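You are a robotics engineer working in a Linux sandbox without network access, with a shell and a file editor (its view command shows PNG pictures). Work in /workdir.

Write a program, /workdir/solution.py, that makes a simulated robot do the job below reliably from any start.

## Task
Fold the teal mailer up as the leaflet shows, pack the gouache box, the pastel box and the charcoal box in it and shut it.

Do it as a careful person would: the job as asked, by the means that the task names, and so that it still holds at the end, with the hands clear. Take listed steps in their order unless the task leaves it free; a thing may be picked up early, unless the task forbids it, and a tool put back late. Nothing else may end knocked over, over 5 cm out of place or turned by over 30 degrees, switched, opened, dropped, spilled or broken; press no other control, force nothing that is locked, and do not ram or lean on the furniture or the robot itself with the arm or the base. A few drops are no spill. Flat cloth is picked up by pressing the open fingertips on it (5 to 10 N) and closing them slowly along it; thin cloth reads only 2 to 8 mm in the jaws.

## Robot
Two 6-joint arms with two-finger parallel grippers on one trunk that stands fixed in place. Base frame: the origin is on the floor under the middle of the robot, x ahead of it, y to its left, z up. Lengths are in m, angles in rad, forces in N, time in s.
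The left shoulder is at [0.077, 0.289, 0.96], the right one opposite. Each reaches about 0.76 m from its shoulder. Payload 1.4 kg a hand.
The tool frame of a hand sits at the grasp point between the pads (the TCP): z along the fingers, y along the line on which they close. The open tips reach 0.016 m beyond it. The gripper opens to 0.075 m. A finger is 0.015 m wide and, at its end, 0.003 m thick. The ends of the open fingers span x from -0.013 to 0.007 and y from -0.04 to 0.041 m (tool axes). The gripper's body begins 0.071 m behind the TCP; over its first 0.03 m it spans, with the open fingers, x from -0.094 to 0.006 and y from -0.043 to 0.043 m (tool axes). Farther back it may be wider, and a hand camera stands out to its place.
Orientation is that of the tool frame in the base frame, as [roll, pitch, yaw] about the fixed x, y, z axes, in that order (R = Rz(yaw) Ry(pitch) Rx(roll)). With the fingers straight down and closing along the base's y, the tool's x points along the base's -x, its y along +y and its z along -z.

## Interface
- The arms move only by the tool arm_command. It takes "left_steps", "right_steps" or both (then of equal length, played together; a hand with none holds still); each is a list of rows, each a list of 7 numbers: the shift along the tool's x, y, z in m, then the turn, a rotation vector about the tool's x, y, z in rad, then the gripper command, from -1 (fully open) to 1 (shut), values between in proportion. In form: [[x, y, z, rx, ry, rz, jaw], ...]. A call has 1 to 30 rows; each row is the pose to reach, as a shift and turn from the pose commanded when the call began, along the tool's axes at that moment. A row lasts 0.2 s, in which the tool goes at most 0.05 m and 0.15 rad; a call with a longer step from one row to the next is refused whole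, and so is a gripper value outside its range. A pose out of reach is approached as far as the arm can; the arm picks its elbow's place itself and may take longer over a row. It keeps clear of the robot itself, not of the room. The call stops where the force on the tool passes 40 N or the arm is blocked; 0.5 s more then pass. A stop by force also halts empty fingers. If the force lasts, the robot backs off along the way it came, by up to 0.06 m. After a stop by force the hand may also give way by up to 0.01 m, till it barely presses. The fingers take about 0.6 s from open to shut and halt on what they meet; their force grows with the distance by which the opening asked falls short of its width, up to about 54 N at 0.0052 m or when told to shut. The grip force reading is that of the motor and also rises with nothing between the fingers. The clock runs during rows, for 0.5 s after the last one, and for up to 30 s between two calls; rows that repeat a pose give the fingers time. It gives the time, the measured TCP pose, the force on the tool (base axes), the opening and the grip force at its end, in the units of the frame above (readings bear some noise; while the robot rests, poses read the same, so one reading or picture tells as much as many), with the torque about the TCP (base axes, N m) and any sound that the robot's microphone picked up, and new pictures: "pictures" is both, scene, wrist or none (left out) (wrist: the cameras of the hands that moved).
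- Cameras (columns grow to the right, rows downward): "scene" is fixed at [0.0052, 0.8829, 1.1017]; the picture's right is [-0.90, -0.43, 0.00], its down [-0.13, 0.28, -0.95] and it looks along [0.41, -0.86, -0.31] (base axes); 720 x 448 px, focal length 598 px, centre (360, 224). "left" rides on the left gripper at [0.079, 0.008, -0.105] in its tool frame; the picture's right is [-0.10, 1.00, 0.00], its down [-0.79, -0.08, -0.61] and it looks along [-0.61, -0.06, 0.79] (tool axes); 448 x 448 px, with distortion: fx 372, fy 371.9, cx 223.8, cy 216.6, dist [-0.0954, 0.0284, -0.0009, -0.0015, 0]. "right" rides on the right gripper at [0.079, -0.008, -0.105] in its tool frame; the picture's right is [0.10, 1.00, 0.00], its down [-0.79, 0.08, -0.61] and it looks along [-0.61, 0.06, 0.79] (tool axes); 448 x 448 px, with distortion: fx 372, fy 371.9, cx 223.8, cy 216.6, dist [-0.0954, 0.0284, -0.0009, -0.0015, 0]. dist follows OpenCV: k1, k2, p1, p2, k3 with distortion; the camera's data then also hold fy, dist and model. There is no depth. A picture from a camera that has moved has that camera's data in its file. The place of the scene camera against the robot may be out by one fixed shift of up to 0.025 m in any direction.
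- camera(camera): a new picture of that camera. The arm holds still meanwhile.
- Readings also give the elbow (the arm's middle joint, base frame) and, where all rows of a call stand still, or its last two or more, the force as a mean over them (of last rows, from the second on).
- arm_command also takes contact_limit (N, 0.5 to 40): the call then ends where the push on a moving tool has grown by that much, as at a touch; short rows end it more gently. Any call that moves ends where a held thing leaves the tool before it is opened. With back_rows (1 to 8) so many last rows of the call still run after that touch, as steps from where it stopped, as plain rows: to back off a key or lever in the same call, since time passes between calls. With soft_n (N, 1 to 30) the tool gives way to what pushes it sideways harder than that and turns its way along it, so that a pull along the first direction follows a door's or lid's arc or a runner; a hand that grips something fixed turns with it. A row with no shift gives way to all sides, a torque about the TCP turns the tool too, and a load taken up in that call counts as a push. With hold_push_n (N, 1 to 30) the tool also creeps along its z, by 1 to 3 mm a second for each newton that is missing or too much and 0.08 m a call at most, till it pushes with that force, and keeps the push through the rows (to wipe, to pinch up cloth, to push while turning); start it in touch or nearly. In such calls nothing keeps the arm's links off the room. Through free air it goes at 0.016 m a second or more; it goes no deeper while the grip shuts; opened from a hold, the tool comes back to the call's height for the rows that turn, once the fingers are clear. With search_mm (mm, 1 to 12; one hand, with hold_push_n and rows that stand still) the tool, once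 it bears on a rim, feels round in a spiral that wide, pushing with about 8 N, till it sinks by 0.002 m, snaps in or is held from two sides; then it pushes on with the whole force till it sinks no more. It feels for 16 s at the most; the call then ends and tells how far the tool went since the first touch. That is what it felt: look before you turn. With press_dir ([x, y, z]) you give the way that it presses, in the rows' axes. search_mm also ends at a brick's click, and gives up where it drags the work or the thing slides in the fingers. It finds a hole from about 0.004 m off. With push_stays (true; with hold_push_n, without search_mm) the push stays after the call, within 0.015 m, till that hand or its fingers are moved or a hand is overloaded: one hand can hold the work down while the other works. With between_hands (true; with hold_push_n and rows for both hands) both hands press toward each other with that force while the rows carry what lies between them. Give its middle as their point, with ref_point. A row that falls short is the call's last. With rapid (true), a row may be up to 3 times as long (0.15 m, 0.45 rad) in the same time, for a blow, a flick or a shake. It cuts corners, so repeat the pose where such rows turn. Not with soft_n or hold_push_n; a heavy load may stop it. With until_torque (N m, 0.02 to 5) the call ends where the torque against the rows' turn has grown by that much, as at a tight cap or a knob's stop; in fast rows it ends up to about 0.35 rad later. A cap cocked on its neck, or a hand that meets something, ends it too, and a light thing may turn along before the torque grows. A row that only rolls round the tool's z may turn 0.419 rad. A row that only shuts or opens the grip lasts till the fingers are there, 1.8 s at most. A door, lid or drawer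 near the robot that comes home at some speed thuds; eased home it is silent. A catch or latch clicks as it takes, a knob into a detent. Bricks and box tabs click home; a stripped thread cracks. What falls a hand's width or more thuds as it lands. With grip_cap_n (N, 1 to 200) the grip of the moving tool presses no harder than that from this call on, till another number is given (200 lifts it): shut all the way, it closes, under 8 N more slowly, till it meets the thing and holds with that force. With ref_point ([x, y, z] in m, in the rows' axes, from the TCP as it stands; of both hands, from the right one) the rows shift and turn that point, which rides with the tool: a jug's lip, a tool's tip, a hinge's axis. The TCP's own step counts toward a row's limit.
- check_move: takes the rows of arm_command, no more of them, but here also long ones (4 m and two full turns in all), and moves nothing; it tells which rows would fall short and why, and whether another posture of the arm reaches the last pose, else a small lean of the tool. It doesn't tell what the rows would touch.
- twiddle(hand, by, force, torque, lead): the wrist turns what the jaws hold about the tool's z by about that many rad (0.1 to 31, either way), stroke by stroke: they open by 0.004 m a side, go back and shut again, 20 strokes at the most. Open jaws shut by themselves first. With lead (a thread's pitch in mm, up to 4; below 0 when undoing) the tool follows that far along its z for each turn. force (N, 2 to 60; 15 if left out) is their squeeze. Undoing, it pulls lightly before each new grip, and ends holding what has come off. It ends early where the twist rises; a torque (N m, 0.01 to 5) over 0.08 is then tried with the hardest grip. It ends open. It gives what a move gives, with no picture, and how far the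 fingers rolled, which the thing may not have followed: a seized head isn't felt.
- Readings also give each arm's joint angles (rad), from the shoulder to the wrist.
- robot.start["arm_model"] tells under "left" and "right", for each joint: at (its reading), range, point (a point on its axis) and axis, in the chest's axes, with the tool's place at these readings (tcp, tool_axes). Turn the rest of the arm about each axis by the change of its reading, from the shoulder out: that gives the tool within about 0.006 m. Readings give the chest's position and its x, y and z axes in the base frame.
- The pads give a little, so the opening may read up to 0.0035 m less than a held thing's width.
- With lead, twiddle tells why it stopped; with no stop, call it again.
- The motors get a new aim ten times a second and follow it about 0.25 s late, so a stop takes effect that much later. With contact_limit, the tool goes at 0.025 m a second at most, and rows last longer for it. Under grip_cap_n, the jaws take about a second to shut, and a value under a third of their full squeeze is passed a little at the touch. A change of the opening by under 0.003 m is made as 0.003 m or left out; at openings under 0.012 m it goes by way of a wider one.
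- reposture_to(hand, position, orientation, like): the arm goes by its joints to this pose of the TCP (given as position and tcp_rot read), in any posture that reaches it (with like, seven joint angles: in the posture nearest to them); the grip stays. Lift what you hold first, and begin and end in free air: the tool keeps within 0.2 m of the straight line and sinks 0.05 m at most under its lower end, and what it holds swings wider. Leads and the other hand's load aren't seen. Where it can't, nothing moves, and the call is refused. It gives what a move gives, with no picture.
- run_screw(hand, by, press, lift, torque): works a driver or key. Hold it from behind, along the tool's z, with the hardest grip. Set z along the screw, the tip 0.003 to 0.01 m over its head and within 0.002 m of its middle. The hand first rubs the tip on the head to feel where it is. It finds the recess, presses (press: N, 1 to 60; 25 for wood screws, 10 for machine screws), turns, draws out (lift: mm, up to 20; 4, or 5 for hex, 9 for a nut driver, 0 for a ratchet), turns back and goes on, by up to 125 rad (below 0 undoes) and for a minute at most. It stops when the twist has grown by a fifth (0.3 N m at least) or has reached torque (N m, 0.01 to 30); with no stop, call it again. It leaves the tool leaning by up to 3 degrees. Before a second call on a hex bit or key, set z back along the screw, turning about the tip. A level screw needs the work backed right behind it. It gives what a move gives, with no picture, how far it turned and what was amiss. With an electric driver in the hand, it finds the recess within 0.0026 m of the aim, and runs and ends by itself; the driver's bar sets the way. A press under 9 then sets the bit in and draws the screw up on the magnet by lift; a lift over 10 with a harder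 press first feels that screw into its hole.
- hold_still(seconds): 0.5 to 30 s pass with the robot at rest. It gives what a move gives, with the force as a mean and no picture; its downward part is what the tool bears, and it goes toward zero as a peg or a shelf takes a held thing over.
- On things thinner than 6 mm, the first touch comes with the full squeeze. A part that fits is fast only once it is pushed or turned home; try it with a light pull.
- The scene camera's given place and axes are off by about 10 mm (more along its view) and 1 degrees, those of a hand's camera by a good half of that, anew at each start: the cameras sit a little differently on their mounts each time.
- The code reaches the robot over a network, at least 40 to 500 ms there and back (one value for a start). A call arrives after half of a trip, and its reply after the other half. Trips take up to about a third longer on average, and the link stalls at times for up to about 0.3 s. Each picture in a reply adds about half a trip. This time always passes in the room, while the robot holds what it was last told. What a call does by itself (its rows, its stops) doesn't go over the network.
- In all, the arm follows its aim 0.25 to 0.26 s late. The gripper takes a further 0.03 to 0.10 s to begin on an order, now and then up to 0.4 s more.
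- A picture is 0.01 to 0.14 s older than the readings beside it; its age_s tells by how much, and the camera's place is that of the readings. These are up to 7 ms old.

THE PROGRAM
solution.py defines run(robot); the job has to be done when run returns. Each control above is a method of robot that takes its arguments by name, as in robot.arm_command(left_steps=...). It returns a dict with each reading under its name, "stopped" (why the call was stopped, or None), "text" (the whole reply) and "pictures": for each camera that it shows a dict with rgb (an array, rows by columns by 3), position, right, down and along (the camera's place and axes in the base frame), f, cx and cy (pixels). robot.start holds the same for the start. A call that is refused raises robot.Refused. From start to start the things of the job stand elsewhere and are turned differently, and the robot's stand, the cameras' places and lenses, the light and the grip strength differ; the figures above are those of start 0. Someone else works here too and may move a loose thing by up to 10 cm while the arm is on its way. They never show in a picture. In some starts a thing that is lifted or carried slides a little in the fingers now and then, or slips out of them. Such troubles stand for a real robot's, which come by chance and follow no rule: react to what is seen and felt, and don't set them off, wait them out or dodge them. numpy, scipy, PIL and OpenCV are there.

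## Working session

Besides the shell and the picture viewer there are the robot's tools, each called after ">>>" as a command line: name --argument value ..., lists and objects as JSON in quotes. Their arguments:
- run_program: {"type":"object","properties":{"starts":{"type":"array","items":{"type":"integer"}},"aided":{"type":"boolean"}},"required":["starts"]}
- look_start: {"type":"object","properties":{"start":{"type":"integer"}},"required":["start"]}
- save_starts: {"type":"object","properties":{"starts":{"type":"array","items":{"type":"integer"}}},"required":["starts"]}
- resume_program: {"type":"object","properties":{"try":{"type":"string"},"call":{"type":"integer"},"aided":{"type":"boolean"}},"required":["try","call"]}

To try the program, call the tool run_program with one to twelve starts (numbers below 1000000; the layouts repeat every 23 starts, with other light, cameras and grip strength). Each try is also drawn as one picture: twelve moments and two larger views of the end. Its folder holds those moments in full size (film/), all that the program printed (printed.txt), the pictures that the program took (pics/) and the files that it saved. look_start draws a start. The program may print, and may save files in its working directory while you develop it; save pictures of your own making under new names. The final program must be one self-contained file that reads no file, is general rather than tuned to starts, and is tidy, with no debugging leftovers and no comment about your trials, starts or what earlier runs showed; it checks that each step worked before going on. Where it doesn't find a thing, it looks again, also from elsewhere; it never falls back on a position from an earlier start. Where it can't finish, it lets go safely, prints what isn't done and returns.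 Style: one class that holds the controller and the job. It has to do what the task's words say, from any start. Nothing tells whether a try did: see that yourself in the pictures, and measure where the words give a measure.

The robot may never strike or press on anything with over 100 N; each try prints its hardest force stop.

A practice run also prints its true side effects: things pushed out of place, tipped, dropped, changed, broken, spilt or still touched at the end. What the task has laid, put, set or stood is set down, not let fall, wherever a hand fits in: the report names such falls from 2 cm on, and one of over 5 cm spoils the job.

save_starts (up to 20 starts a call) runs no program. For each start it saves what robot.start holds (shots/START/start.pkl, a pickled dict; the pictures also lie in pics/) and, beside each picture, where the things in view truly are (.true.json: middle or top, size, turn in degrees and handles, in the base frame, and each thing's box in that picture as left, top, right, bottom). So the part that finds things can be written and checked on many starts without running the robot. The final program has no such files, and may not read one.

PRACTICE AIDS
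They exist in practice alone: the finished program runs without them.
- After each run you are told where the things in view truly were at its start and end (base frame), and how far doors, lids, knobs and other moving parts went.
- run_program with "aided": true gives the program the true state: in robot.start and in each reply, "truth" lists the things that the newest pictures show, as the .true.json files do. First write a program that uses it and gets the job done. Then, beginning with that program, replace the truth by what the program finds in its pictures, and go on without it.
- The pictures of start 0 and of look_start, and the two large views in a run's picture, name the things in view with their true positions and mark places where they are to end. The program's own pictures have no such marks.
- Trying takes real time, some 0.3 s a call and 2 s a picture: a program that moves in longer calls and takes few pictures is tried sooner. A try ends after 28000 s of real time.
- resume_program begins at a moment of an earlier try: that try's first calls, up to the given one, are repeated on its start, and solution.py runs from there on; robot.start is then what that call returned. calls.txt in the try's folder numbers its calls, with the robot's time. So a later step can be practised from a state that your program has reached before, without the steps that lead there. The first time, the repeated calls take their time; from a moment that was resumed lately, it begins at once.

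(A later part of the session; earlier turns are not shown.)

>>> run_program --starts '[1012,1013,1015,1016,1018,1019,1020,1021,1024,1026,1028,1034]'

```text
start 1012: the program ran to its end; ended at 1206 s after 1188 calls; force stops 0; side effects: none; picture: runs/097_start1012/film.png
truly, at the start (base frame, m): teal mailer middle [0.401, 0.204, 0.742], turned -21.0 degrees; gouache box middle [0.476, -0.061, 0.748], turned 106.0 degrees; teal mailer inside top [0.403, 0.208, 0.743], turned -21.0 degrees; pastel box middle [0.519, -0.226, 0.748], turned -174.0 degrees; charcoal box middle [0.324, -0.243, 0.748], turned 154.0 degrees; teal mailer front wall middle [0.368, 0.118, 0.742], turned to -0.0 degrees (shut 90.0, open 0.0); teal mailer left front ear middle [0.255, 0.163, 0.742], turned to -0.0 degrees (shut 90.0, open 0.0); teal mailer left outer wall middle [0.278, 0.252, 0.742], turned to -0.1 degrees (shut 90.0, open 0.0); teal mailer left wall top middle [0.244, 0.265, 0.742], turned to -0.0 degrees (shut 90.0, open 0.0); teal mailer left inner wall middle [0.21, 0.278, 0.741], turned to -0.0 degrees (shut 90.0, open 0.0); teal mailer right front ear middle [0.482, 0.075, 0.742], turned to -0.0 degrees (shut 90.0, open 0.0); teal mailer back wall middle [0.435, 0.29, 0.742], turned to -0.1 degrees (shut 90.0, open 0.0); teal mailer left back ear middle [0.321, 0.333, 0.742], turned to -0.0 degrees (shut 90.0, open 0.0); teal mailer right outer wall middle [0.524, 0.156, 0.742], turned to -0.0 degrees (shut 90.0, open 0.0); teal mailer right wall top middle [0.559, 0.143, 0.742], turned to -0.0 degrees (shut 90.0, open 0.0); teal mailer right back ear middle [0.547, 0.245, 0.742], turned to -0.0 degrees (shut 90.0, open 0.0)
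truly, at the end (base frame, m): teal mailer middle [0.418, 0.022, 0.741], turned -102.0 degrees; teal mailer left wall top middle [0.439, 0.115, 0.808], turned to 91.7 degrees (shut 90.0, open 0.0); teal mailer right wall top middle [0.398, -0.071, 0.808], turned to 91.3 degrees (shut 90.0, open 0.0); teal mailer left outer wall middle [0.439, 0.118, 0.775], turned to 89.6 degrees (shut 90.0, open 0.0); teal mailer left lid wing middle [0.438, 0.106, 0.781], turned to 92.5 degrees (shut 90.0, open 0.0); teal mailer left inner wall middle [0.438, 0.111, 0.775], turned to 87.7 degrees (shut 90.0, open 0.0); teal mailer right outer wall middle [0.397, -0.074, 0.775], turned to 89.6 degrees (shut 90.0, open 0.0); teal mailer right inner wall middle [0.398, -0.067, 0.775], turned to 88.1 degrees (shut 90.0, open 0.0); teal mailer right lid wing middle [0.4, -0.063, 0.781], turned to 91.2 degrees (shut 90.0, open 0.0); teal mailer front wall middle [0.36, 0.035, 0.775], turned to 89.3 degrees (shut 90.0, open 0.0); teal mailer tuck flap middle [0.363, 0.034, 0.774], turned to 88.3 degrees (shut 90.0, open 0.0); teal mailer lid middle [0.418, 0.022, 0.806], turned to 91.3 degrees (shut 90.0, open 0.0); violet segment middle [0.309, 0.579, 0.752], turned -101.0 degrees; teal mailer back wall middle [0.475, 0.009, 0.775], turned to 91.0 degrees (shut 90.0, open 0.0)
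truly, parts that move: teal mailer front wall turns from 90 (shut) to 0 (open) degrees: -0 at the start, -0 to 146.3 on the way, 89.3 at the end; teal mailer left front ear turns from 90 (shut) to 0 (open) degrees: -0 at the start, -23.2 to 151.1 on the way, 89.5 at the end; teal mailer left outer wall turns from 90 (shut) to 0 (open) degrees: -0.1 at the start, -0.1 to 90.4 on the way, 89.6 at the end; teal mailer left wall top turns from 90 (shut) to 0 (open) degrees: -0 at the start, -0.2 to 98.3 on the way, 91.7 at the end; teal mailer left inner wall turns from 90 (shut) to 0 (open) degrees: -0 at the start, -0.1 to 110.9 on the way, 87.7 at the end; teal mailer right front ear turns from 90 (shut) to 0 (open) degrees: -0 at the start, -23.2 to 149.1 on the way, 89.5 at the end; teal mailer back wall turns from 90 (shut) to 0 (open) degrees: -0.1 at the start, -0.1 to 143.5 on the way, 91 at the end; teal mailer left back ear turns from 90 (shut) to 0 (open) degrees: -0 at the start, -16.2 to 159.8 on the way, 89.5 at the end

start 1013: the program ran to its end; ended at 1185 s after 1121 calls; force stops 0; side effects: none; picture: runs/097_start1013/film.png
truly, at the start (base frame, m): teal mailer middle [0.419, 0.068, 0.741], turned -85.0 degrees; gouache box middle [0.509, -0.245, 0.748], turned -118.0 degrees; teal mailer inside top [0.423, 0.069, 0.743], turned -85.0 degrees; pastel box middle [0.284, -0.202, 0.748], turned 100.0 degrees; charcoal box middle [0.386, -0.265, 0.748], turned -82.0 degrees; teal mailer front wall middle [0.328, 0.06, 0.741], turned to 0.0 degrees (shut 90.0, open 0.0); teal mailer left front ear middle [0.317, 0.18, 0.741], turned to -0.0 degrees (shut 90.0, open 0.0); teal mailer left outer wall middle [0.407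, 0.2, 0.741], turned to -0.0 degrees (shut 90.0, open 0.0); teal mailer left wall top middle [0.404, 0.236, 0.741], turned to 0.0 degrees (shut 90.0, open 0.0); teal mailer right front ear middle [0.34, -0.061, 0.741], turned to -0.0 degrees (shut 90.0, open 0.0); teal mailer left inner wall middle [0.4, 0.272, 0.741], turned to 0.0 degrees (shut 90.0, open 0.0); teal mailer back wall middle [0.512, 0.077, 0.741], turned to -0.0 degrees (shut 90.0, open 0.0); teal mailer right outer wall middle [0.432, -0.063, 0.741], turned to -0.0 degrees (shut 90.0, open 0.0); teal mailer left back ear middle [0.499, 0.198, 0.741], turned to 0.0 degrees (shut 90.0, open 0.0); teal mailer right wall top middle [0.435, -0.1, 0.741], turned to 0.0 degrees (shut 90.0, open 0.0); teal mailer right back ear middle [0.522, -0.044, 0.741], turned to 0.0 degrees (shut 90.0, open 0.0)
truly, at the end (base frame, m): teal mailer middle [0.427, 0.026, 0.741], turned -101.0 degrees; violet segment middle [0.309, 0.479, 0.752], turned -101.0 degrees; teal mailer left wall top middle [0.445, 0.119, 0.808], turned to 93.2 degrees (shut 90.0, open 0.0); green segment middle [0.379, 0.479, 0.752], turned 94.0 degrees; teal mailer right wall top middle [0.409, -0.068, 0.808], turned to 91.8 degrees (shut 90.0, open 0.0); teal mailer left outer wall middle [0.445, 0.123, 0.775], turned to 89.6 degrees (shut 90.0, open 0.0); teal mailer left inner wall middle [0.444, 0.116, 0.775], turned to 86.2 degrees (shut 90.0, open 0.0); teal mailer right front ear middle [0.377, -0.061, 0.774], turned to 89.5 degrees (shut 90.0, open 0.0); teal mailer right outer wall middle [0.408, -0.071, 0.775], turned to 89.6 degrees (shut 90.0, open 0.0); teal mailer right inner wall middle [0.41, -0.064, 0.775], turned to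 87.6 degrees (shut 90.0, open 0.0); teal mailer right lid wing middle [0.412, -0.059, 0.781], turned to 91.2 degrees (shut 90.0, open 0.0); teal mailer front wall middle [0.368, 0.037, 0.775], turned to 89.3 degrees (shut 90.0, open 0.0); teal mailer tuck flap middle [0.371, 0.036, 0.774], turned to 88.4 degrees (shut 90.0, open 0.0); vermilion segment middle [0.311, 0.567, 0.753], turned 79.0 degrees; teal mailer lid middle [0.427, 0.026, 0.806], turned to 91.2 degrees (shut 90.0, open 0.0); orange triangle middle [0.485, 0.481, 0.752], turned 0.0 degrees
truly, parts that move: teal mailer front wall turns from 90 (shut) to 0 (open) degrees: 0 at the start, 0 to 146.7 on the way, 89.3 at the end; teal mailer left front ear turns from 90 (shut) to 0 (open) degrees: -0 at the start, -24.4 to 154.7 on the way, 89.5 at the end; teal mailer left outer wall turns from 90 (shut) to 0 (open) degrees: -0 at the start, -0 to 90.4 on the way, 89.6 at the end; teal mailer left wall top turns from 90 (shut) to 0 (open) degrees: 0 at the start, -0.1 to 98.4 on the way, 93.2 at the end; teal mailer right front ear turns from 90 (shut) to 0 (open) degrees: -0 at the start, -24.4 to 152.9 on the way, 89.5 at the end; teal mailer left inner wall turns from 90 (shut) to 0 (open) degrees: 0 at the start, 0 to 107.1 on the way, 86.2 at the end; teal mailer back wall turns from 90 (shut) to 0 (open) degrees: -0 at the start, -0.1 to 144.4 on the way, 91.1 at the end; teal mailer right outer wall turns from 90 (shut) to 0 (open) degrees: -0 at the start, -0 to 90.4 on the way, 89.6 at the end

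start 1015: the program ran to its end; ended at 1135 s after 1123 calls; force stops 0; side effects: none; picture: runs/097_start1015/film.png
truly, at the start (base frame, m): teal mailer middle [0.441, 0.113, 0.741], turned -63.0 degrees; gouache box middle [0.539, -0.309, 0.748], turned -178.0 degrees; teal mailer inside top [0.445, 0.115, 0.743], turned -63.0 degrees; pastel box middle [0.411, -0.343, 0.748], turned 30.0 degrees; charcoal box middle [0.449, -0.143, 0.748], turned -25.0 degrees; teal mailer front wall middle [0.359, 0.071, 0.741], turned to 0.0 degrees (shut 90.0, open 0.0); teal mailer left front ear middle [0.305, 0.18, 0.741], turned to -0.0 degrees (shut 90.0, open 0.0); teal mailer right front ear middle [0.415, -0.036, 0.741], turned to -0.0 degrees (shut 90.0, open 0.0); teal mailer left outer wall middle [0.381, 0.231, 0.741], turned to -0.0 degrees (shut 90.0, open 0.0); teal mailer left wall top middle [0.365, 0.264, 0.741], turned to 0.0 degrees (shut 90.0, open 0.0); teal mailer left inner wall middle [0.348, 0.296, 0.741], turned to 0.0 degrees (shut 90.0, open 0.0); teal mailer right wall top middle [0.517, -0.038, 0.741], turned to 0.0 degrees (shut 90.0, open 0.0); teal mailer right inner wall middle [0.534, -0.07, 0.741], turned to 0.0 degrees (shut 90.0, open 0.0); teal mailer right outer wall middle [0.501, -0.005, 0.741], turned to -0.0 degrees (shut 90.0, open 0.0); teal mailer back wall middle [0.524, 0.155, 0.741], turned to -0.0 degrees (shut 90.0, open 0.0); teal mailer left back ear middle [0.468, 0.262, 0.741], turned to 0.0 degrees (shut 90.0, open 0.0)
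truly, at the end (base frame, m): teal mailer middle [0.423, 0.029, 0.741], turned -101.0 degrees; charcoal box middle [0.425, 0.027, 0.785], turned 79.0 degrees; teal mailer left wall top middle [0.441, 0.123, 0.808], turned to 93.2 degrees (shut 90.0, open 0.0); teal mailer right wall top middle [0.404, -0.064, 0.808], turned to 91.1 degrees (shut 90.0, open 0.0); teal mailer left outer wall middle [0.442, 0.126, 0.775], turned to 89.6 degrees (shut 90.0, open 0.0); teal mailer left lid wing middle [0.441, 0.114, 0.781], turned to 90.6 degrees (shut 90.0, open 0.0); teal mailer right outer wall middle [0.403, -0.067, 0.775], turned to 89.6 degrees (shut 90.0, open 0.0); teal mailer right inner wall middle [0.405, -0.06, 0.775], turned to 88.3 degrees (shut 90.0, open 0.0); teal mailer right lid wing middle [0.407, -0.056, 0.781], turned to 90.5 degrees (shut 90.0, open 0.0); teal mailer front wall middle [0.364, 0.041, 0.775], turned to 89.3 degrees (shut 90.0, open 0.0); teal mailer tuck flap middle [0.367, 0.04, 0.774], turned to 88.4 degrees (shut 90.0, open 0.0); teal mailer lid middle [0.423, 0.029, 0.806], turned to 91.2 degrees (shut 90.0, open 0.0); green segment middle [0.429, 0.529, 0.752], turned 94.0 degrees; teal mailer back wall middle [0.48, 0.018, 0.775], turned to 91.1 degrees (shut 90.0, open 0.0); orange triangle middle [0.535, 0.531, 0.752], turned 0.0 degrees
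truly, parts that move: teal mailer front wall turns from 90 (shut) to 0 (open) degrees: 0 at the start, 0 to 146.8 on the way, 89.3 at the end; teal mailer left front ear turns from 90 (shut) to 0 (open) degrees: -0 at the start, -24.6 to 149.7 on the way, 89.5 at the end; teal mailer right front ear turns from 90 (shut) to 0 (open) degrees: -0 at the start, -24.6 to 155.8 on the way, 89.5 at the end; teal mailer left outer wall turns from 90 (shut) to 0 (open) degrees: -0 at the start, -0.4 to 90.4 on the way, 89.6 at the end; teal mailer left wall top turns from 90 (shut) to 0 (open) degrees: 0 at the start, -0.1 to 98.7 on the way, 93.2 at the end; teal mailer left inner wall turns from 90 (shut) to 0 (open) degrees: 0 at the start, 0 to 111.4 on the way, 86.2 at the end; teal mailer right wall top turns from 90 (shut) to 0 (open) degrees: 0 at the start, -0.1 to 99.9 on the way, 91.1 at the end; teal mailer right inner wall turns from 90 (shut) to 0 (open) degrees: 0 at the start, -0.1 to 110.4 on the way, 88.3 at the end

start 1016: the program ran to its end; ended at 1388 s after 1220 calls; force stops 1, the hardest at 40 N; side effects: none; picture: runs/097_start1016/film.png
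truly, at the start (base frame, m): teal mailer middle [0.372, 0.177, 0.742], turned -39.0 degrees; gouache box middle [0.33, -0.091, 0.748], turned 29.0 degrees; teal mailer inside top [0.375, 0.18, 0.743], turned -39.0 degrees; pastel box middle [0.318, -0.24, 0.748], turned -105.0 degrees; charcoal box middle [0.451, -0.267, 0.748], turned 138.0 degrees; teal mailer front wall middle [0.314, 0.106, 0.742], turned to -0.0 degrees (shut 90.0, open 0.0); teal mailer right front ear middle [0.408, 0.029, 0.742], turned to -0.0 degrees (shut 90.0, open 0.0); teal mailer left front ear middle [0.221, 0.183, 0.742], turned to -0.0 degrees (shut 90.0, open 0.0); teal mailer left outer wall middle [0.27, 0.261, 0.742], turned to -0.0 degrees (shut 90.0, open 0.0); teal mailer left wall top middle [0.242, 0.284, 0.742], turned to -0.0 degrees (shut 90.0, open 0.0); teal mailer right outer wall middle [0.474, 0.093, 0.742], turned to 0.0 degrees (shut 90.0, open 0.0); teal mailer right wall top middle [0.502, 0.069, 0.742], turned to -0.0 degrees (shut 90.0, open 0.0); teal mailer right inner wall middle [0.53, 0.046, 0.742], turned to -0.0 degrees (shut 90.0, open 0.0); teal mailer left inner wall middle [0.214, 0.307, 0.742], turned to -0.0 degrees (shut 90.0, open 0.0); teal mailer back wall middle [0.431, 0.248, 0.742], turned to -0.0 degrees (shut 90.0, open 0.0); teal mailer left back ear middle [0.336, 0.324, 0.742], turned to -0.0 degrees (shut 90.0, open 0.0)
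truly, at the end (base frame, m): charcoal box middle [0.425, 0.026, 0.785], turned -101.0 degrees; violet segment middle [0.259, 0.479, 0.752], turned -101.0 degrees; green segment middle [0.329, 0.479, 0.752], turned 94.0 degrees; teal mailer left wall top middle [0.441, 0.122, 0.808], turned to 93.0 degrees (shut 90.0, open 0.0); teal mailer right wall top middle [0.403, -0.065, 0.808], turned to 90.5 degrees (shut 90.0, open 0.0); teal mailer left outer wall middle [0.441, 0.125, 0.775], turned to 89.6 degrees (shut 90.0, open 0.0); teal mailer right outer wall middle [0.402, -0.068, 0.775], turned to 89.6 degrees (shut 90.0, open 0.0); orange triangle middle [0.435, 0.481, 0.752], turned 0.0 degrees; teal mailer right inner wall middle [0.404, -0.061, 0.775], turned to 88.9 degrees (shut 90.0, open 0.0); teal mailer right lid wing middle [0.406, -0.056, 0.781], turned to 92.1 degrees (shut 90.0, open 0.0); teal mailer front wall middle [0.364, 0.04, 0.775], turned to 89.3 degrees (shut 90.0, open 0.0); vermilion segment middle [0.261, 0.567, 0.753], turned 79.0 degrees; teal mailer lid middle [0.422, 0.028, 0.806], turned to 91.3 degrees (shut 90.0, open 0.0); red segment middle [0.329, 0.567, 0.752], turned 93.0 degrees; violet triangle middle [0.435, 0.556, 0.752], turned 0.0 degrees; leaflet middle [0.644, -0.328, 0.873], turned -90.0 degrees
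truly, parts that move: teal mailer front wall turns from 90 (shut) to 0 (open) degrees: -0 at the start, -0 to 146.5 on the way, 89.3 at the end; teal mailer right front ear turns from 90 (shut) to 0 (open) degrees: -0 at the start, -23.8 to 154.4 on the way, 89.5 at the end; teal mailer left front ear turns from 90 (shut) to 0 (open) degrees: -0 at the start, -23.8 to 154.3 on the way, 89.5 at the end; teal mailer left outer wall turns from 90 (shut) to 0 (open) degrees: -0 at the start, -0 to 90.4 on the way, 89.6 at the end; teal mailer left wall top turns from 90 (shut) to 0 (open) degrees: -0 at the start, -0.1 to 98.8 on the way, 93 at the end; teal mailer right outer wall turns from 90 (shut) to 0 (open) degrees: 0 at the start, 0 to 90.4 on the way, 89.6 at the end; teal mailer right wall top turns from 90 (shut) to 0 (open) degrees: -0 at the start, -0.1 to 99.8 on the way, 90.5 at the end; teal mailer right inner wall turns from 90 (shut) to 0 (open) degrees: -0 at the start, -0.1 to 110.2 on the way, 88.9 at the end

start 1018: the program ran to its end; ended at 1171 s after 1156 calls; force stops 0; side effects: none; picture: runs/097_start1018/film.png
truly, at the start (base frame, m): teal mailer middle [0.363, 0.122, 0.742], turned -106.0 degrees; gouache box middle [0.48, -0.296, 0.748], turned -166.0 degrees; teal mailer inside top [0.367, 0.121, 0.743], turned -106.0 degrees; pastel box middle [0.272, -0.235, 0.748], turned -3.0 degrees; charcoal box middle [0.279, -0.379, 0.748], turned -112.0 degrees; teal mailer right front ear middle [0.241, 0.032, 0.742], turned to -0.0 degrees (shut 90.0, open 0.0); teal mailer right outer wall middle [0.326, -0.004, 0.742], turned to 0.0 degrees (shut 90.0, open 0.0); teal mailer front wall middle [0.275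, 0.148, 0.742], turned to -0.0 degrees (shut 90.0, open 0.0); teal mailer right wall top middle [0.315, -0.04, 0.742], turned to -0.0 degrees (shut 90.0, open 0.0); teal mailer right inner wall middle [0.305, -0.074, 0.742], turned to -0.0 degrees (shut 90.0, open 0.0); teal mailer right back ear middle [0.416, -0.02, 0.742], turned to -0.0 degrees (shut 90.0, open 0.0); teal mailer back wall middle [0.452, 0.096, 0.742], turned to 0.0 degrees (shut 90.0, open 0.0); teal mailer left front ear middle [0.31, 0.264, 0.742], turned to -0.0 degrees (shut 90.0, open 0.0); teal mailer left outer wall middle [0.4, 0.249, 0.742], turned to 0.0 degrees (shut 90.0, open 0.0); teal mailer right lid wing middle [0.508, -0.037, 0.742], turned to -0.0 degrees (shut 90.0, open 0.0); teal mailer left back ear middle [0.485, 0.213, 0.742], turned to -0.0 degrees (shut 90.0, open 0.0)
truly, at the end (base frame, m): teal mailer middle [0.417, 0.023, 0.741], turned -105.0 degrees; charcoal box middle [0.419, 0.019, 0.785], turned -104.0 degrees; teal mailer left wall top middle [0.441, 0.115, 0.808], turned to 91.4 degrees (shut 90.0, open 0.0); teal mailer right wall top middle [0.393, -0.069, 0.808], turned to 91.5 degrees (shut 90.0, open 0.0); teal mailer left outer wall middle [0.442, 0.119, 0.775], turned to 89.6 degrees (shut 90.0, open 0.0); teal mailer right outer wall middle [0.392, -0.072, 0.775], turned to 89.6 degrees (shut 90.0, open 0.0); teal mailer right inner wall middle [0.394, -0.065, 0.775], turned to 87.9 degrees (shut 90.0, open 0.0); teal mailer right lid wing middle [0.396, -0.06, 0.781], turned to 92.6 degrees (shut 90.0, open 0.0); teal mailer front wall middle [0.359, 0.038, 0.775], turned to 89.4 degrees (shut 90.0, open 0.0); teal mailer tuck flap middle [0.362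, 0.037, 0.774], turned to 88.3 degrees (shut 90.0, open 0.0); teal mailer lid middle [0.417, 0.023, 0.806], turned to 91.3 degrees (shut 90.0, open 0.0); leaflet middle [0.644, -0.328, 0.873], turned -90.0 degrees; teal mailer back wall middle [0.473, 0.008, 0.775], turned to 91.0 degrees (shut 90.0, open 0.0)
truly, parts that move: teal mailer right front ear turns from 90 (shut) to 0 (open) degrees: -0 at the start, -25.9 to 155.7 on the way, 89.5 at the end; teal mailer right outer wall turns from 90 (shut) to 0 (open) degrees: 0 at the start, 0 to 90.4 on the way, 89.6 at the end; teal mailer front wall turns from 90 (shut) to 0 (open) degrees: -0 at the start, -0.1 to 147.2 on the way, 89.4 at the end; teal mailer right wall top turns from 90 (shut) to 0 (open) degrees: -0 at the start, -0.2 to 99.8 on the way, 91.5 at the end; teal mailer right inner wall turns from 90 (shut) to 0 (open) degrees: -0 at the start, -0.1 to 107.2 on the way, 87.9 at the end; teal mailer right back ear turns from 90 (shut) to 0 (open) degrees: -0 at the start, -16.6 to 158.6 on the way, 89.5 at the end; teal mailer back wall turns from 90 (shut) to 0 (open) degrees: 0 at the start, -0.1 to 143.6 on the way, 91 at the end; teal mailer left front ear turns from 90 (shut) to 0 (open) degrees: -0 at the start, -25.9 to 155.7 on the way, 89.5 at the end

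start 1019: the program ran to its end; ended at 1635 s after 1312 calls; force stops 0; side effects: none; picture: runs/097_start1019/film.png
truly, at the start (base frame, m): teal mailer middle [0.405, 0.099, 0.742], turned -101.0 degrees; gouache box middle [0.416, -0.22, 0.748], turned 111.0 degrees; teal mailer inside top [0.409, 0.099, 0.743], turned -101.0 degrees; pastel box middle [0.506, -0.294, 0.748], turned -106.0 degrees; charcoal box middle [0.352, -0.405, 0.748], turned -16.0 degrees; teal mailer right front ear middle [0.292, -0.002, 0.742], turned to -0.0 degrees (shut 90.0, open 0.0); teal mailer front wall middle [0.314, 0.117, 0.742], turned to -0.0 degrees (shut 90.0, open 0.0); teal mailer right outer wall middle [0.38, -0.03, 0.742], turned to 0.0 degrees (shut 90.0, open 0.0); teal mailer right wall top middle [0.373, -0.066, 0.742], turned to -0.0 degrees (shut 90.0, open 0.0); teal mailer right inner wall middle [0.366, -0.102, 0.742], turned to -0.0 degrees (shut 90.0, open 0.0); teal mailer right back ear middle [0.471, -0.037, 0.742], turned to -0.0 degrees (shut 90.0, open 0.0); teal mailer left front ear middle [0.339, 0.236, 0.742], turned to -0.0 degrees (shut 90.0, open 0.0); teal mailer back wall middle [0.496, 0.082, 0.742], turned to 0.0 degrees (shut 90.0, open 0.0); teal mailer left outer wall middle [0.43, 0.229, 0.742], turned to 0.0 degrees (shut 90.0, open 0.0); teal mailer left wall top middle [0.437, 0.265, 0.742], turned to -0.0 degrees (shut 90.0, open 0.0); teal mailer left back ear middle [0.518, 0.201, 0.742], turned to -0.0 degrees (shut 90.0, open 0.0)
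truly, at the end (base frame, m): teal mailer middle [0.412, 0.017, 0.741], turned -102.0 degrees; charcoal box middle [0.415, 0.019, 0.785], turned 79.0 degrees; violet segment middle [0.309, 0.479, 0.752], turned -101.0 degrees; teal mailer left wall top middle [0.432, 0.11, 0.808], turned to 93.3 degrees (shut 90.0, open 0.0); teal mailer right wall top middle [0.393, -0.076, 0.808], turned to 91.5 degrees (shut 90.0, open 0.0); green segment middle [0.379, 0.479, 0.752], turned 94.0 degrees; teal mailer left outer wall middle [0.432, 0.113, 0.775], turned to 89.6 degrees (shut 90.0, open 0.0); teal mailer right front ear middle [0.361, -0.07, 0.774], turned to 89.5 degrees (shut 90.0, open 0.0); teal mailer left inner wall middle [0.431, 0.106, 0.775], turned to 86.1 degrees (shut 90.0, open 0.0); teal mailer right outer wall middle [0.392, -0.08, 0.775], turned to 89.6 degrees (shut 90.0, open 0.0); teal mailer right inner wall middle [0.394, -0.073, 0.775], turned to 87.9 degrees (shut 90.0, open 0.0); teal mailer right lid wing middle [0.396, -0.067, 0.781], turned to 94.3 degrees (shut 90.0, open 0.0); teal mailer front wall middle [0.354, 0.029, 0.775], turned to 89.4 degrees (shut 90.0, open 0.0); teal mailer tuck flap middle [0.357, 0.028, 0.774], turned to 88.2 degrees (shut 90.0, open 0.0); teal mailer lid middle [0.413, 0.017, 0.806], turned to 91.4 degrees (shut 90.0, open 0.0); orange triangle middle [0.485, 0.481, 0.752], turned 0.0 degrees
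truly, parts that move: teal mailer right front ear turns from 90 (shut) to 0 (open) degrees: -0 at the start, -28.3 to 158 on the way, 89.5 at the end; teal mailer front wall turns from 90 (shut) to 0 (open) degrees: -0 at the start, -0 to 148.5 on the way, 89.4 at the end; teal mailer right outer wall turns from 90 (shut) to 0 (open) degrees: 0 at the start, 0 to 90.4 on the way, 89.6 at the end; teal mailer right wall top turns from 90 (shut) to 0 (open) degrees: -0 at the start, -0.2 to 99.7 on the way, 91.5 at the end; teal mailer right inner wall turns from 90 (shut) to 0 (open) degrees: -0 at the start, -0.1 to 111.7 on the way, 87.9 at the end; teal mailer right back ear turns from 90 (shut) to 0 (open) degrees: -0 at the start, -15.5 to 156.5 on the way, 89.5 at the end; teal mailer left front ear turns from 90 (shut) to 0 (open) degrees: -0 at the start, -28.3 to 154.3 on the way, 89.5 at the end; teal mailer back wall turns from 90 (shut) to 0 (open) degrees: 0 at the start, -0.1 to 143.4 on the way, 90.9 at the end

start 1020: the program did not end by itself; ended at 121 s after 118 calls; force stops 0; side effects: none; picture: runs/097_start1020/film.png
truly, at the start (base frame, m): teal mailer middle [0.422, 0.113, 0.741], turned -79.0 degrees; gouache box middle [0.428, -0.331, 0.748], turned 81.0 degrees; teal mailer inside top [0.426, 0.113, 0.743], turned -79.0 degrees; pastel box middle [0.306, -0.126, 0.748], turned -78.0 degrees; charcoal box middle [0.499, -0.209, 0.748], turned 49.0 degrees; teal mailer front wall middle [0.331, 0.096, 0.741], turned to 0.0 degrees (shut 90.0, open 0.0); teal mailer right front ear middle [0.354, -0.023, 0.741], turned to -0.0 degrees (shut 90.0, open 0.0); teal mailer left front ear middle [0.31,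 0.215, 0.741], turned to -0.0 degrees (shut 90.0, open 0.0); teal mailer right inner wall middle [0.459, -0.089, 0.741], turned to 0.0 degrees (shut 90.0, open 0.0); teal mailer right wall top middle [0.453, -0.053, 0.741], turned to 0.0 degrees (shut 90.0, open 0.0); teal mailer right outer wall middle [0.446, -0.017, 0.741], turned to -0.0 degrees (shut 90.0, open 0.0); teal mailer left outer wall middle [0.397, 0.242, 0.741], turned to -0.0 degrees (shut 90.0, open 0.0); teal mailer left wall top middle [0.391, 0.279, 0.741], turned to 0.0 degrees (shut 90.0, open 0.0); teal mailer back wall middle [0.513, 0.13, 0.741], turned to -0.0 degrees (shut 90.0, open 0.0); teal mailer left inner wall middle [0.384, 0.314, 0.741], turned to 0.0 degrees (shut 90.0, open 0.0); teal mailer right back ear middle [0.534, 0.01, 0.741], turned to 0.0 degrees (shut 90.0, open 0.0)
truly, at the end (base frame, m): teal mailer middle [0.422, 0.113, 0.741], turned -79.0 degrees; gouache box middle [0.428, -0.331, 0.748], turned 81.0 degrees; teal mailer inside top [0.426, 0.113, 0.743], turned -79.0 degrees; pastel box middle [0.306, -0.126, 0.748], turned -78.0 degrees; charcoal box middle [0.499, -0.209, 0.748], turned 49.0 degrees; teal mailer back wall middle [0.513, 0.13, 0.741], turned to -0.0 degrees (shut 90.0, open 0.0); teal mailer front wall middle [0.331, 0.096, 0.741], turned to 0.0 degrees (shut 90.0, open 0.0); teal mailer right outer wall middle [0.446, -0.017, 0.741], turned to -0.0 degrees (shut 90.0, open 0.0); teal mailer right back ear middle [0.534, 0.01, 0.741], turned to 0.0 degrees (shut 90.0, open 0.0); teal mailer left outer wall middle [0.397, 0.242, 0.741], turned to -0.0 degrees (shut 90.0, open 0.0); teal mailer left back ear middle [0.489, 0.249, 0.741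], turned to 0.0 degrees (shut 90.0, open 0.0); teal mailer right front ear middle [0.354, -0.023, 0.741], turned to -0.0 degrees (shut 90.0, open 0.0); teal mailer right wall top middle [0.453, -0.053, 0.741], turned to 0.0 degrees (shut 90.0, open 0.0); teal mailer lid middle [0.602, 0.146, 0.741], turned to -0.0 degrees (shut 90.0, open 0.0); teal mailer left front ear middle [0.31, 0.215, 0.741], turned to -0.0 degrees (shut 90.0, open 0.0); teal mailer left wall top middle [0.391, 0.279, 0.741], turned to 0.0 degrees (shut 90.0, open 0.0)
truly, parts that move: teal mailer front wall turns from 90 (shut) to 0 (open) degrees: 0 at the start, 0 to 0 on the way, 0 at the end; teal mailer right front ear turns from 90 (shut) to 0 (open) degrees: -0 at the start, -0 to -0 on the way, -0 at the end; teal mailer left front ear turns from 90 (shut) to 0 (open) degrees: -0 at the start, -0 to -0 on the way, -0 at the end; teal mailer right inner wall turns from 90 (shut) to 0 (open) degrees: 0 at the start, 0 to 0 on the way, 0 at the end; teal mailer right wall top turns from 90 (shut) to 0 (open) degrees: 0 at the start, 0 to 0 on the way, 0 at the end; teal mailer right outer wall turns from 90 (shut) to 0 (open) degrees: -0 at the start, -0 to -0 on the way, -0 at the end; teal mailer left outer wall turns from 90 (shut) to 0 (open) degrees: -0 at the start, -0 to -0 on the way, -0 at the end; teal mailer left wall top turns from 90 (shut) to 0 (open) degrees: 0 at the start, 0 to 0 on the way, 0 at the end

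start 1021: the program ran to its end; ended at 1898 s after 1293 calls; force stops 0; side effects: none; picture: runs/097_start1021/film.png
truly, at the start (base frame, m): teal mailer middle [0.356, 0.16, 0.742], turned -84.0 degrees; gouache box middle [0.43, -0.187, 0.748], turned -92.0 degrees; teal mailer inside top [0.36, 0.16, 0.743], turned -84.0 degrees; pastel box middle [0.299, -0.192, 0.748], turned 59.0 degrees; charcoal box middle [0.424, -0.336, 0.748], turned 176.0 degrees; teal mailer front wall middle [0.265, 0.15, 0.742], turned to -0.0 degrees (shut 90.0, open 0.0); teal mailer right front ear middle [0.278, 0.03, 0.742], turned to -0.0 degrees (shut 90.0, open 0.0); teal mailer right outer wall middle [0.37, 0.029, 0.742], turned to 0.0 degrees (shut 90.0, open 0.0); teal mailer back wall middle [0.448, 0.169, 0.742], turned to 0.0 degrees (shut 90.0, open 0.0); teal mailer left front ear middle [0.253, 0.271, 0.742], turned to -0.0 degrees (shut 90.0, open 0.0); teal mailer right wall top middle [0.374, -0.008, 0.742], turned to -0.0 degrees (shut 90.0, open 0.0); teal mailer left outer wall middle [0.343, 0.291, 0.742], turned to 0.0 degrees (shut 90.0, open 0.0); teal mailer right inner wall middle [0.378, -0.044, 0.742], turned to -0.0 degrees (shut 90.0, open 0.0); teal mailer right back ear middle [0.46, 0.049, 0.742], turned to -0.0 degrees (shut 90.0, open 0.0); teal mailer left wall top middle [0.339, 0.328, 0.742], turned to -0.0 degrees (shut 90.0, open 0.0); teal mailer left back ear middle [0.434, 0.29, 0.742], turned to -0.0 degrees (shut 90.0, open 0.0)
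truly, at the end (base frame, m): teal mailer middle [0.417, 0.023, 0.741], turned -103.0 degrees; charcoal box middle [0.419, 0.023, 0.785], turned -103.0 degrees; teal mailer left wall top middle [0.438, 0.116, 0.808], turned to 93.2 degrees (shut 90.0, open 0.0); teal mailer right wall top middle [0.396, -0.07, 0.808], turned to 91.4 degrees (shut 90.0, open 0.0); teal mailer left outer wall middle [0.439, 0.119, 0.775], turned to 89.6 degrees (shut 90.0, open 0.0); teal mailer right outer wall middle [0.396, -0.073, 0.775], turned to 89.6 degrees (shut 90.0, open 0.0); teal mailer right inner wall middle [0.397, -0.066, 0.775], turned to 88.0 degrees (shut 90.0, open 0.0); teal mailer right lid wing middle [0.4, -0.061, 0.781], turned to 92.7 degrees (shut 90.0, open 0.0); green segment middle [0.379, 0.529, 0.752], turned 94.0 degrees; teal mailer front wall middle [0.359, 0.036, 0.775], turned to 89.4 degrees (shut 90.0, open 0.0); teal mailer tuck flap middle [0.362, 0.035, 0.774], turned to 88.1 degrees (shut 90.0, open 0.0); teal mailer lid middle [0.418, 0.023, 0.806], turned to 91.5 degrees (shut 90.0, open 0.0); orange triangle middle [0.485, 0.531, 0.752], turned 0.0 degrees; teal mailer back wall middle [0.474, 0.01, 0.775], turned to 90.8 degrees (shut 90.0, open 0.0)
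truly, parts that move: teal mailer front wall turns from 90 (shut) to 0 (open) degrees: -0 at the start, -0 to 146.7 on the way, 89.4 at the end; teal mailer right front ear turns from 90 (shut) to 0 (open) degrees: -0 at the start, -24.5 to 157.4 on the way, 89.5 at the end; teal mailer right outer wall turns from 90 (shut) to 0 (open) degrees: 0 at the start, 0 to 90.4 on the way, 89.6 at the end; teal mailer back wall turns from 90 (shut) to 0 (open) degrees: 0 at the start, -0.1 to 143 on the way, 90.8 at the end; teal mailer left front ear turns from 90 (shut) to 0 (open) degrees: -0 at the start, -24.5 to 155 on the way, 89.5 at the end; teal mailer right wall top turns from 90 (shut) to 0 (open) degrees: -0 at the start, -0.2 to 98.5 on the way, 91.4 at the end; teal mailer left outer wall turns from 90 (shut) to 0 (open) degrees: 0 at the start, -0.2 to 90.4 on the way, 89.6 at the end; teal mailer right inner wall turns from 90 (shut) to 0 (open) degrees: -0 at the start, -0.1 to 109 on the way, 88 at the end

start 1024: the program ran to its end; ended at 1328 s after 1164 calls; force stops 0; side effects: none; picture: runs/097_start1024/film.png
truly, at the start (base frame, m): teal mailer middle [0.457, 0.079, 0.741], turned -69.0 degrees; gouache box middle [0.492, -0.36, 0.748], turned 104.0 degrees; teal mailer inside top [0.461, 0.08, 0.743], turned -69.0 degrees; pastel box middle [0.406, -0.39, 0.748], turned -91.0 degrees; charcoal box middle [0.354, -0.203, 0.748], turned 179.0 degrees; teal mailer front wall middle [0.371, 0.046, 0.741], turned to 0.0 degrees (shut 90.0, open 0.0); teal mailer left front ear middle [0.329, 0.16, 0.741], turned to -0.0 degrees (shut 90.0, open 0.0); teal mailer right front ear middle [0.415, -0.067, 0.741],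 turned to -0.0 degrees (shut 90.0, open 0.0); teal mailer left outer wall middle [0.41, 0.202, 0.741], turned to -0.0 degrees (shut 90.0, open 0.0); teal mailer right outer wall middle [0.504, -0.044, 0.741], turned to -0.0 degrees (shut 90.0, open 0.0); teal mailer right inner wall middle [0.53, -0.113, 0.741], turned to 0.0 degrees (shut 90.0, open 0.0); teal mailer left wall top middle [0.397, 0.237, 0.741], turned to 0.0 degrees (shut 90.0, open 0.0); teal mailer right wall top middle [0.517, -0.079, 0.741], turned to 0.0 degrees (shut 90.0, open 0.0); teal mailer left inner wall middle [0.384, 0.271, 0.741], turned to 0.0 degrees (shut 90.0, open 0.0); teal mailer back wall middle [0.544, 0.112, 0.741], turned to -0.0 degrees (shut 90.0, open 0.0); leaflet middle [0.694, -0.328, 0.873], turned -90.0 degrees
truly, at the end (base frame, m): charcoal box middle [0.425, 0.027, 0.785], turned -101.0 degrees; teal mailer left wall top middle [0.443, 0.123, 0.808], turned to 92.2 degrees (shut 90.0, open 0.0); violet segment middle [0.309, 0.479, 0.752], turned -101.0 degrees; green segment middle [0.379, 0.479, 0.752], turned 94.0 degrees; teal mailer right wall top middle [0.407, -0.064, 0.808], turned to 91.1 degrees (shut 90.0, open 0.0); teal mailer left outer wall middle [0.444, 0.126, 0.775], turned to 89.6 degrees (shut 90.0, open 0.0); teal mailer left inner wall middle [0.442, 0.119, 0.775], turned to 87.2 degrees (shut 90.0, open 0.0); teal mailer right outer wall middle [0.406, -0.067, 0.775], turned to 89.6 degrees (shut 90.0, open 0.0); teal mailer front wall middle [0.367, 0.041, 0.775], turned to 89.3 degrees (shut 90.0, open 0.0); teal mailer right inner wall middle [0.407, -0.06, 0.775], turned to 88.3 degrees (shut 90.0, open 0.0); teal mailer tuck flap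 middle [0.37, 0.04, 0.774], turned to 88.1 degrees (shut 90.0, open 0.0); teal mailer right lid wing middle [0.41, -0.055, 0.781], turned to 92.5 degrees (shut 90.0, open 0.0); teal mailer lid middle [0.425, 0.029, 0.806], turned to 91.5 degrees (shut 90.0, open 0.0); vermilion segment middle [0.311, 0.567, 0.753], turned 79.0 degrees; orange triangle middle [0.485, 0.481, 0.752], turned 0.0 degrees; red segment middle [0.379, 0.567, 0.752], turned 93.0 degrees
truly, parts that move: teal mailer front wall turns from 90 (shut) to 0 (open) degrees: 0 at the start, 0 to 147.5 on the way, 89.3 at the end; teal mailer left front ear turns from 90 (shut) to 0 (open) degrees: -0 at the start, -26.7 to 153.2 on the way, 89.5 at the end; teal mailer right front ear turns from 90 (shut) to 0 (open) degrees: -0 at the start, -26.7 to 154.5 on the way, 89.5 at the end; teal mailer left outer wall turns from 90 (shut) to 0 (open) degrees: -0 at the start, -0 to 90.4 on the way, 89.6 at the end; teal mailer right outer wall turns from 90 (shut) to 0 (open) degrees: -0 at the start, -0 to 90.4 on the way, 89.6 at the end; teal mailer right inner wall turns from 90 (shut) to 0 (open) degrees: 0 at the start, -0.1 to 107.8 on the way, 88.3 at the end; teal mailer left wall top turns from 90 (shut) to 0 (open) degrees: 0 at the start, -0.1 to 98.9 on the way, 92.2 at the end; teal mailer right wall top turns from 90 (shut) to 0 (open) degrees: 0 at the start, -0.1 to 99.7 on the way, 91.1 at the end

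start 1026: the program ran to its end; ended at 1507 s after 1285 calls; force stops 0; side effects: none; picture: runs/097_start1026/film.png
truly, at the start (base frame, m): teal mailer middle [0.448, 0.154, 0.741], turned -85.0 degrees; gouache box middle [0.601, -0.132, 0.748], turned -138.0 degrees; teal mailer inside top [0.452, 0.155, 0.743], turned -85.0 degrees; pastel box middle [0.515, -0.32, 0.748], turned 154.0 degrees; charcoal box middle [0.488, -0.167, 0.748], turned -86.0 degrees; teal mailer front wall middle [0.356, 0.147, 0.741], turned to -0.0 degrees (shut 90.0, open 0.0); teal mailer right front ear middle [0.367, 0.026, 0.741], turned to -0.0 degrees (shut 90.0, open 0.0); teal mailer right inner wall middle [0.464, -0.05, 0.741], turned to 0.0 degrees (shut 90.0, open 0.0); teal mailer left front ear middle [0.347, 0.268, 0.741], turned to -0.0 degrees (shut 90.0, open 0.0); teal mailer right wall top middle [0.461, -0.014, 0.741], turned to 0.0 degrees (shut 90.0, open 0.0); teal mailer right outer wall middle [0.458, 0.023, 0.741], turned to -0.0 degrees (shut 90.0, open 0.0); teal mailer left outer wall middle [0.437, 0.286, 0.741], turned to -0.0 degrees (shut 90.0, open 0.0); teal mailer left wall top middle [0.434, 0.322, 0.741], turned to 0.0 degrees (shut 90.0, open 0.0); teal mailer back wall middle [0.54, 0.162, 0.741], turned to -0.0 degrees (shut 90.0, open 0.0); teal mailer left inner wall middle [0.431, 0.359, 0.741], turned to 0.0 degrees (shut 90.0, open 0.0); teal mailer right back ear middle [0.548, 0.041, 0.741], turned to 0.0 degrees (shut 90.0, open 0.0)
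truly, at the end (base frame, m): teal mailer middle [0.463, -0.001, 0.741], turned -117.0 degrees; teal mailer right wall top middle [0.42, -0.086, 0.808], turned to 92.0 degrees (shut 90.0, open 0.0); teal mailer right outer wall middle [0.418, -0.089, 0.775], turned to 89.6 degrees (shut 90.0, open 0.0); teal mailer right inner wall middle [0.422, -0.083, 0.775], turned to 87.4 degrees (shut 90.0, open 0.0); teal mailer right lid wing middle [0.426, -0.077, 0.781], turned to 96.7 degrees (shut 90.0, open 0.0); teal mailer left front ear middle [0.477, 0.098, 0.774], turned to 89.5 degrees (shut 90.0, open 0.0); teal mailer left wall top middle [0.506, 0.083, 0.808], turned to 91.6 degrees (shut 90.0, open 0.0); teal mailer front wall middle [0.41, 0.026, 0.775], turned to 89.4 degrees (shut 90.0, open 0.0); teal mailer tuck flap middle [0.413, 0.024, 0.774], turned to 88.1 degrees (shut 90.0, open 0.0); teal mailer left outer wall middle [0.508, 0.086, 0.775], turned to 89.6 degrees (shut 90.0, open 0.0); teal mailer left lid wing middle [0.503, 0.074, 0.781], turned to 93.6 degrees (shut 90.0, open 0.0); teal mailer left inner wall middle [0.504, 0.08, 0.775], turned to 87.8 degrees (shut 90.0, open 0.0); teal mailer lid middle [0.463, -0.002, 0.806], turned to 91.5 degrees (shut 90.0, open 0.0); teal mailer back wall middle [0.515, -0.028, 0.775], turned to 90.8 degrees (shut 90.0, open 0.0)
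truly, parts that move: teal mailer front wall turns from 90 (shut) to 0 (open) degrees: -0 at the start, -0 to 147.3 on the way, 89.4 at the end; teal mailer right front ear turns from 90 (shut) to 0 (open) degrees: -0 at the start, -26.1 to 158.8 on the way, 89.5 at the end; teal mailer right inner wall turns from 90 (shut) to 0 (open) degrees: 0 at the start, -0.1 to 99.2 on the way, 87.4 at the end; teal mailer left front ear turns from 90 (shut) to 0 (open) degrees: -0 at the start, -26.1 to 151.9 on the way, 89.5 at the end; teal mailer right wall top turns from 90 (shut) to 0 (open) degrees: 0 at the start, -0.1 to 99.7 on the way, 92 at the end; teal mailer right outer wall turns from 90 (shut) to 0 (open) degrees: -0 at the start, -0 to 90.4 on the way, 89.6 at the end; teal mailer left outer wall turns from 90 (shut) to 0 (open) degrees: -0 at the start, -1.1 to 90.4 on the way, 89.6 at the end; teal mailer left wall top turns from 90 (shut) to 0 (open) degrees: 0 at the start, -0.2 to 98.5 on the way, 91.6 at the end

start 1028: the program ran to its end; ended at 1060 s after 1080 calls; force stops 0; side effects: none; picture: runs/097_start1028/film.png
truly, at the start (base frame, m): teal mailer middle [0.503, 0.145, 0.742], turned 5.0 degrees; gouache box middle [0.501, -0.251, 0.748], turned 27.0 degrees; teal mailer inside top [0.503, 0.149, 0.743], turned 5.0 degrees; pastel box middle [0.488, -0.138, 0.748], turned -131.0 degrees; charcoal box middle [0.306, -0.217, 0.748], turned -103.0 degrees; teal mailer left inner wall middle [0.299, 0.126, 0.742], turned to -0.0 degrees (shut 90.0, open 0.0); teal mailer left wall top middle [0.335, 0.129, 0.742], turned to -0.0 degrees (shut 90.0, open 0.0); teal mailer left outer wall middle [0.372,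 0.133, 0.742], turned to 0.0 degrees (shut 90.0, open 0.0); teal mailer left back ear middle [0.374, 0.224, 0.742], turned to -0.0 degrees (shut 90.0, open 0.0); teal mailer left front ear middle [0.391, 0.043, 0.742], turned to -0.0 degrees (shut 90.0, open 0.0); teal mailer left lid wing middle [0.375, 0.318, 0.742], turned to -0.0 degrees (shut 90.0, open 0.0); teal mailer back wall middle [0.494, 0.237, 0.742], turned to 0.0 degrees (shut 90.0, open 0.0); teal mailer front wall middle [0.512, 0.053, 0.742], turned to -0.0 degrees (shut 90.0, open 0.0); teal mailer lid middle [0.486, 0.328, 0.742], turned to -0.0 degrees (shut 90.0, open 0.0); teal mailer tuck flap middle [0.478, 0.414, 0.742], turned to 0.0 degrees (shut 90.0, open 0.0); teal mailer right back ear middle [0.615, 0.247, 0.742], turned to -0.0 degrees (shut 90.0, open 0.0)
truly, at the end (base frame, m): teal mailer middle [0.423, 0.029, 0.741], turned -100.0 degrees; teal mailer left wall top middle [0.44, 0.122, 0.808], turned to 92.4 degrees (shut 90.0, open 0.0); teal mailer right wall top middle [0.406, -0.065, 0.808], turned to 91.2 degrees (shut 90.0, open 0.0); teal mailer left outer wall middle [0.44, 0.126, 0.775], turned to 89.6 degrees (shut 90.0, open 0.0); teal mailer right outer wall middle [0.405, -0.068, 0.775], turned to 89.6 degrees (shut 90.0, open 0.0); teal mailer right inner wall middle [0.407, -0.061, 0.775], turned to 88.2 degrees (shut 90.0, open 0.0); teal mailer right lid wing middle [0.409, -0.056, 0.781], turned to 92.8 degrees (shut 90.0, open 0.0); teal mailer front wall middle [0.364, 0.039, 0.775], turned to 89.3 degrees (shut 90.0, open 0.0); teal mailer tuck flap middle [0.367, 0.039, 0.774], turned to 88.4 degrees (shut 90.0, open 0.0); teal mailer lid middle [0.423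, 0.029, 0.806], turned to 91.2 degrees (shut 90.0, open 0.0); green segment middle [0.379, 0.579, 0.752], turned 94.0 degrees; teal mailer back wall middle [0.48, 0.018, 0.775], turned to 91.1 degrees (shut 90.0, open 0.0); orange triangle middle [0.485, 0.581, 0.752], turned 0.0 degrees
truly, parts that move: teal mailer left inner wall turns from 90 (shut) to 0 (open) degrees: -0 at the start, -0.1 to 111.4 on the way, 87 at the end; teal mailer left wall top turns from 90 (shut) to 0 (open) degrees: -0 at the start, -0.2 to 98.8 on the way, 92.4 at the end; teal mailer left outer wall turns from 90 (shut) to 0 (open) degrees: 0 at the start, 0 to 90.4 on the way, 89.6 at the end; teal mailer left back ear turns from 90 (shut) to 0 (open) degrees: -0 at the start, -13.2 to 160.7 on the way, 89.5 at the end; teal mailer left front ear turns from 90 (shut) to 0 (open) degrees: -0 at the start, -27.6 to 152.1 on the way, 89.5 at the end; teal mailer left lid wing turns from 90 (shut) to 0 (open) degrees: -0 at the start, -0.7 to 157.2 on the way, 91 at the end; teal mailer back wall turns from 90 (shut) to 0 (open) degrees: 0 at the start, -0.1 to 142.4 on the way, 91.1 at the end; teal mailer front wall turns from 90 (shut) to 0 (open) degrees: -0 at the start, -0 to 147.7 on the way, 89.3 at the end

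start 1034: the program ran to its end; ended at 1191 s after 1141 calls; force stops 0; side effects: none; picture: runs/097_start1034/film.png
truly, at the start (base frame, m): teal mailer middle [0.492, 0.084, 0.741], turned -53.0 degrees; gouache box middle [0.508, -0.412, 0.748], turned 151.0 degrees; teal mailer inside top [0.495, 0.087, 0.743], turned -53.0 degrees; pastel box middle [0.351, -0.345, 0.748], turned 105.0 degrees; charcoal box middle [0.531, -0.255, 0.748], turned 164.0 degrees; teal mailer left front ear middle [0.346, 0.125, 0.741], turned to -0.0 degrees (shut 90.0, open 0.0); teal mailer front wall middle [0.419, 0.028, 0.741], turned to 0.0 degrees (shut 90.0, open 0.0); teal mailer left outer wall middle [0.412, 0.189, 0.741], turned to -0.0 degrees (shut 90.0, open 0.0); teal mailer left wall top middle [0.389, 0.218, 0.741], turned to 0.0 degrees (shut 90.0, open 0.0); teal mailer left inner wall middle [0.367, 0.247, 0.741], turned to 0.0 degrees (shut 90.0, open 0.0); teal mailer right front ear middle [0.493, -0.067, 0.741], turned to -0.0 degrees (shut 90.0, open 0.0); teal mailer left back ear middle [0.491, 0.236, 0.741], turned to 0.0 degrees (shut 90.0, open 0.0); teal mailer right outer wall middle [0.572, -0.02, 0.741], turned to -0.0 degrees (shut 90.0, open 0.0); teal mailer back wall middle [0.566, 0.141, 0.741], turned to -0.0 degrees (shut 90.0, open 0.0); teal mailer right wall top middle [0.595, -0.05, 0.741], turned to 0.0 degrees (shut 90.0, open 0.0); teal mailer right inner wall middle [0.617, -0.079, 0.741], turned to 0.0 degrees (shut 90.0, open 0.0)
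truly, at the end (base frame, m): teal mailer middle [0.424, 0.026, 0.741], turned -103.0 degrees; charcoal box middle [0.426, 0.022, 0.785], turned -103.0 degrees; teal mailer left wall top middle [0.445, 0.119, 0.808], turned to 93.1 degrees (shut 90.0, open 0.0); violet segment middle [0.359, 0.479, 0.752], turned -101.0 degrees; teal mailer right wall top middle [0.403, -0.066, 0.808], turned to 91.0 degrees (shut 90.0, open 0.0); teal mailer left outer wall middle [0.446, 0.122, 0.775], turned to 89.6 degrees (shut 90.0, open 0.0); teal mailer left lid wing middle [0.444, 0.109, 0.781], turned to 94.8 degrees (shut 90.0, open 0.0); teal mailer right outer wall middle [0.402, -0.07, 0.775], turned to 89.6 degrees (shut 90.0, open 0.0); teal mailer right inner wall middle [0.403, -0.063, 0.775], turned to 88.4 degrees (shut 90.0, open 0.0); teal mailer right lid wing middle [0.406, -0.057, 0.781], turned to 94.5 degrees (shut 90.0, open 0.0); teal mailer front wall middle [0.366, 0.04, 0.775], turned to 89.3 degrees (shut 90.0, open 0.0); teal mailer tuck flap middle [0.369, 0.039, 0.774], turned to 88.4 degrees (shut 90.0, open 0.0); teal mailer lid middle [0.424, 0.026, 0.806], turned to 91.2 degrees (shut 90.0, open 0.0); vermilion segment middle [0.361, 0.567, 0.753], turned 79.0 degrees; red segment middle [0.429, 0.567, 0.752], turned 93.0 degrees; teal mailer back wall middle [0.481, 0.013, 0.775], turned to 91.1 degrees (shut 90.0, open 0.0)
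truly, parts that move: teal mailer left front ear turns from 90 (shut) to 0 (open) degrees: -0 at the start, -27.8 to 153.9 on the way, 89.5 at the end; teal mailer front wall turns from 90 (shut) to 0 (open) degrees: 0 at the start, 0 to 148.2 on the way, 89.3 at the end; teal mailer left outer wall turns from 90 (shut) to 0 (open) degrees: -0 at the start, -0.3 to 90.4 on the way, 89.6 at the end; teal mailer left wall top turns from 90 (shut) to 0 (open) degrees: 0 at the start, -0.3 to 99.7 on the way, 93.1 at the end; teal mailer left inner wall turns from 90 (shut) to 0 (open) degrees: 0 at the start, -0.2 to 109.1 on the way, 86.3 at the end; teal mailer right front ear turns from 90 (shut) to 0 (open) degrees: -0 at the start, -27.8 to 156 on the way, 89.5 at the end; teal mailer left back ear turns from 90 (shut) to 0 (open) degrees: 0 at the start, -12.9 to 165.6 on the way, 89.5 at the end; teal mailer right outer wall turns from 90 (shut) to 0 (open) degrees: -0 at the start, -0 to 90.4 on the way, 89.6 at the end
```

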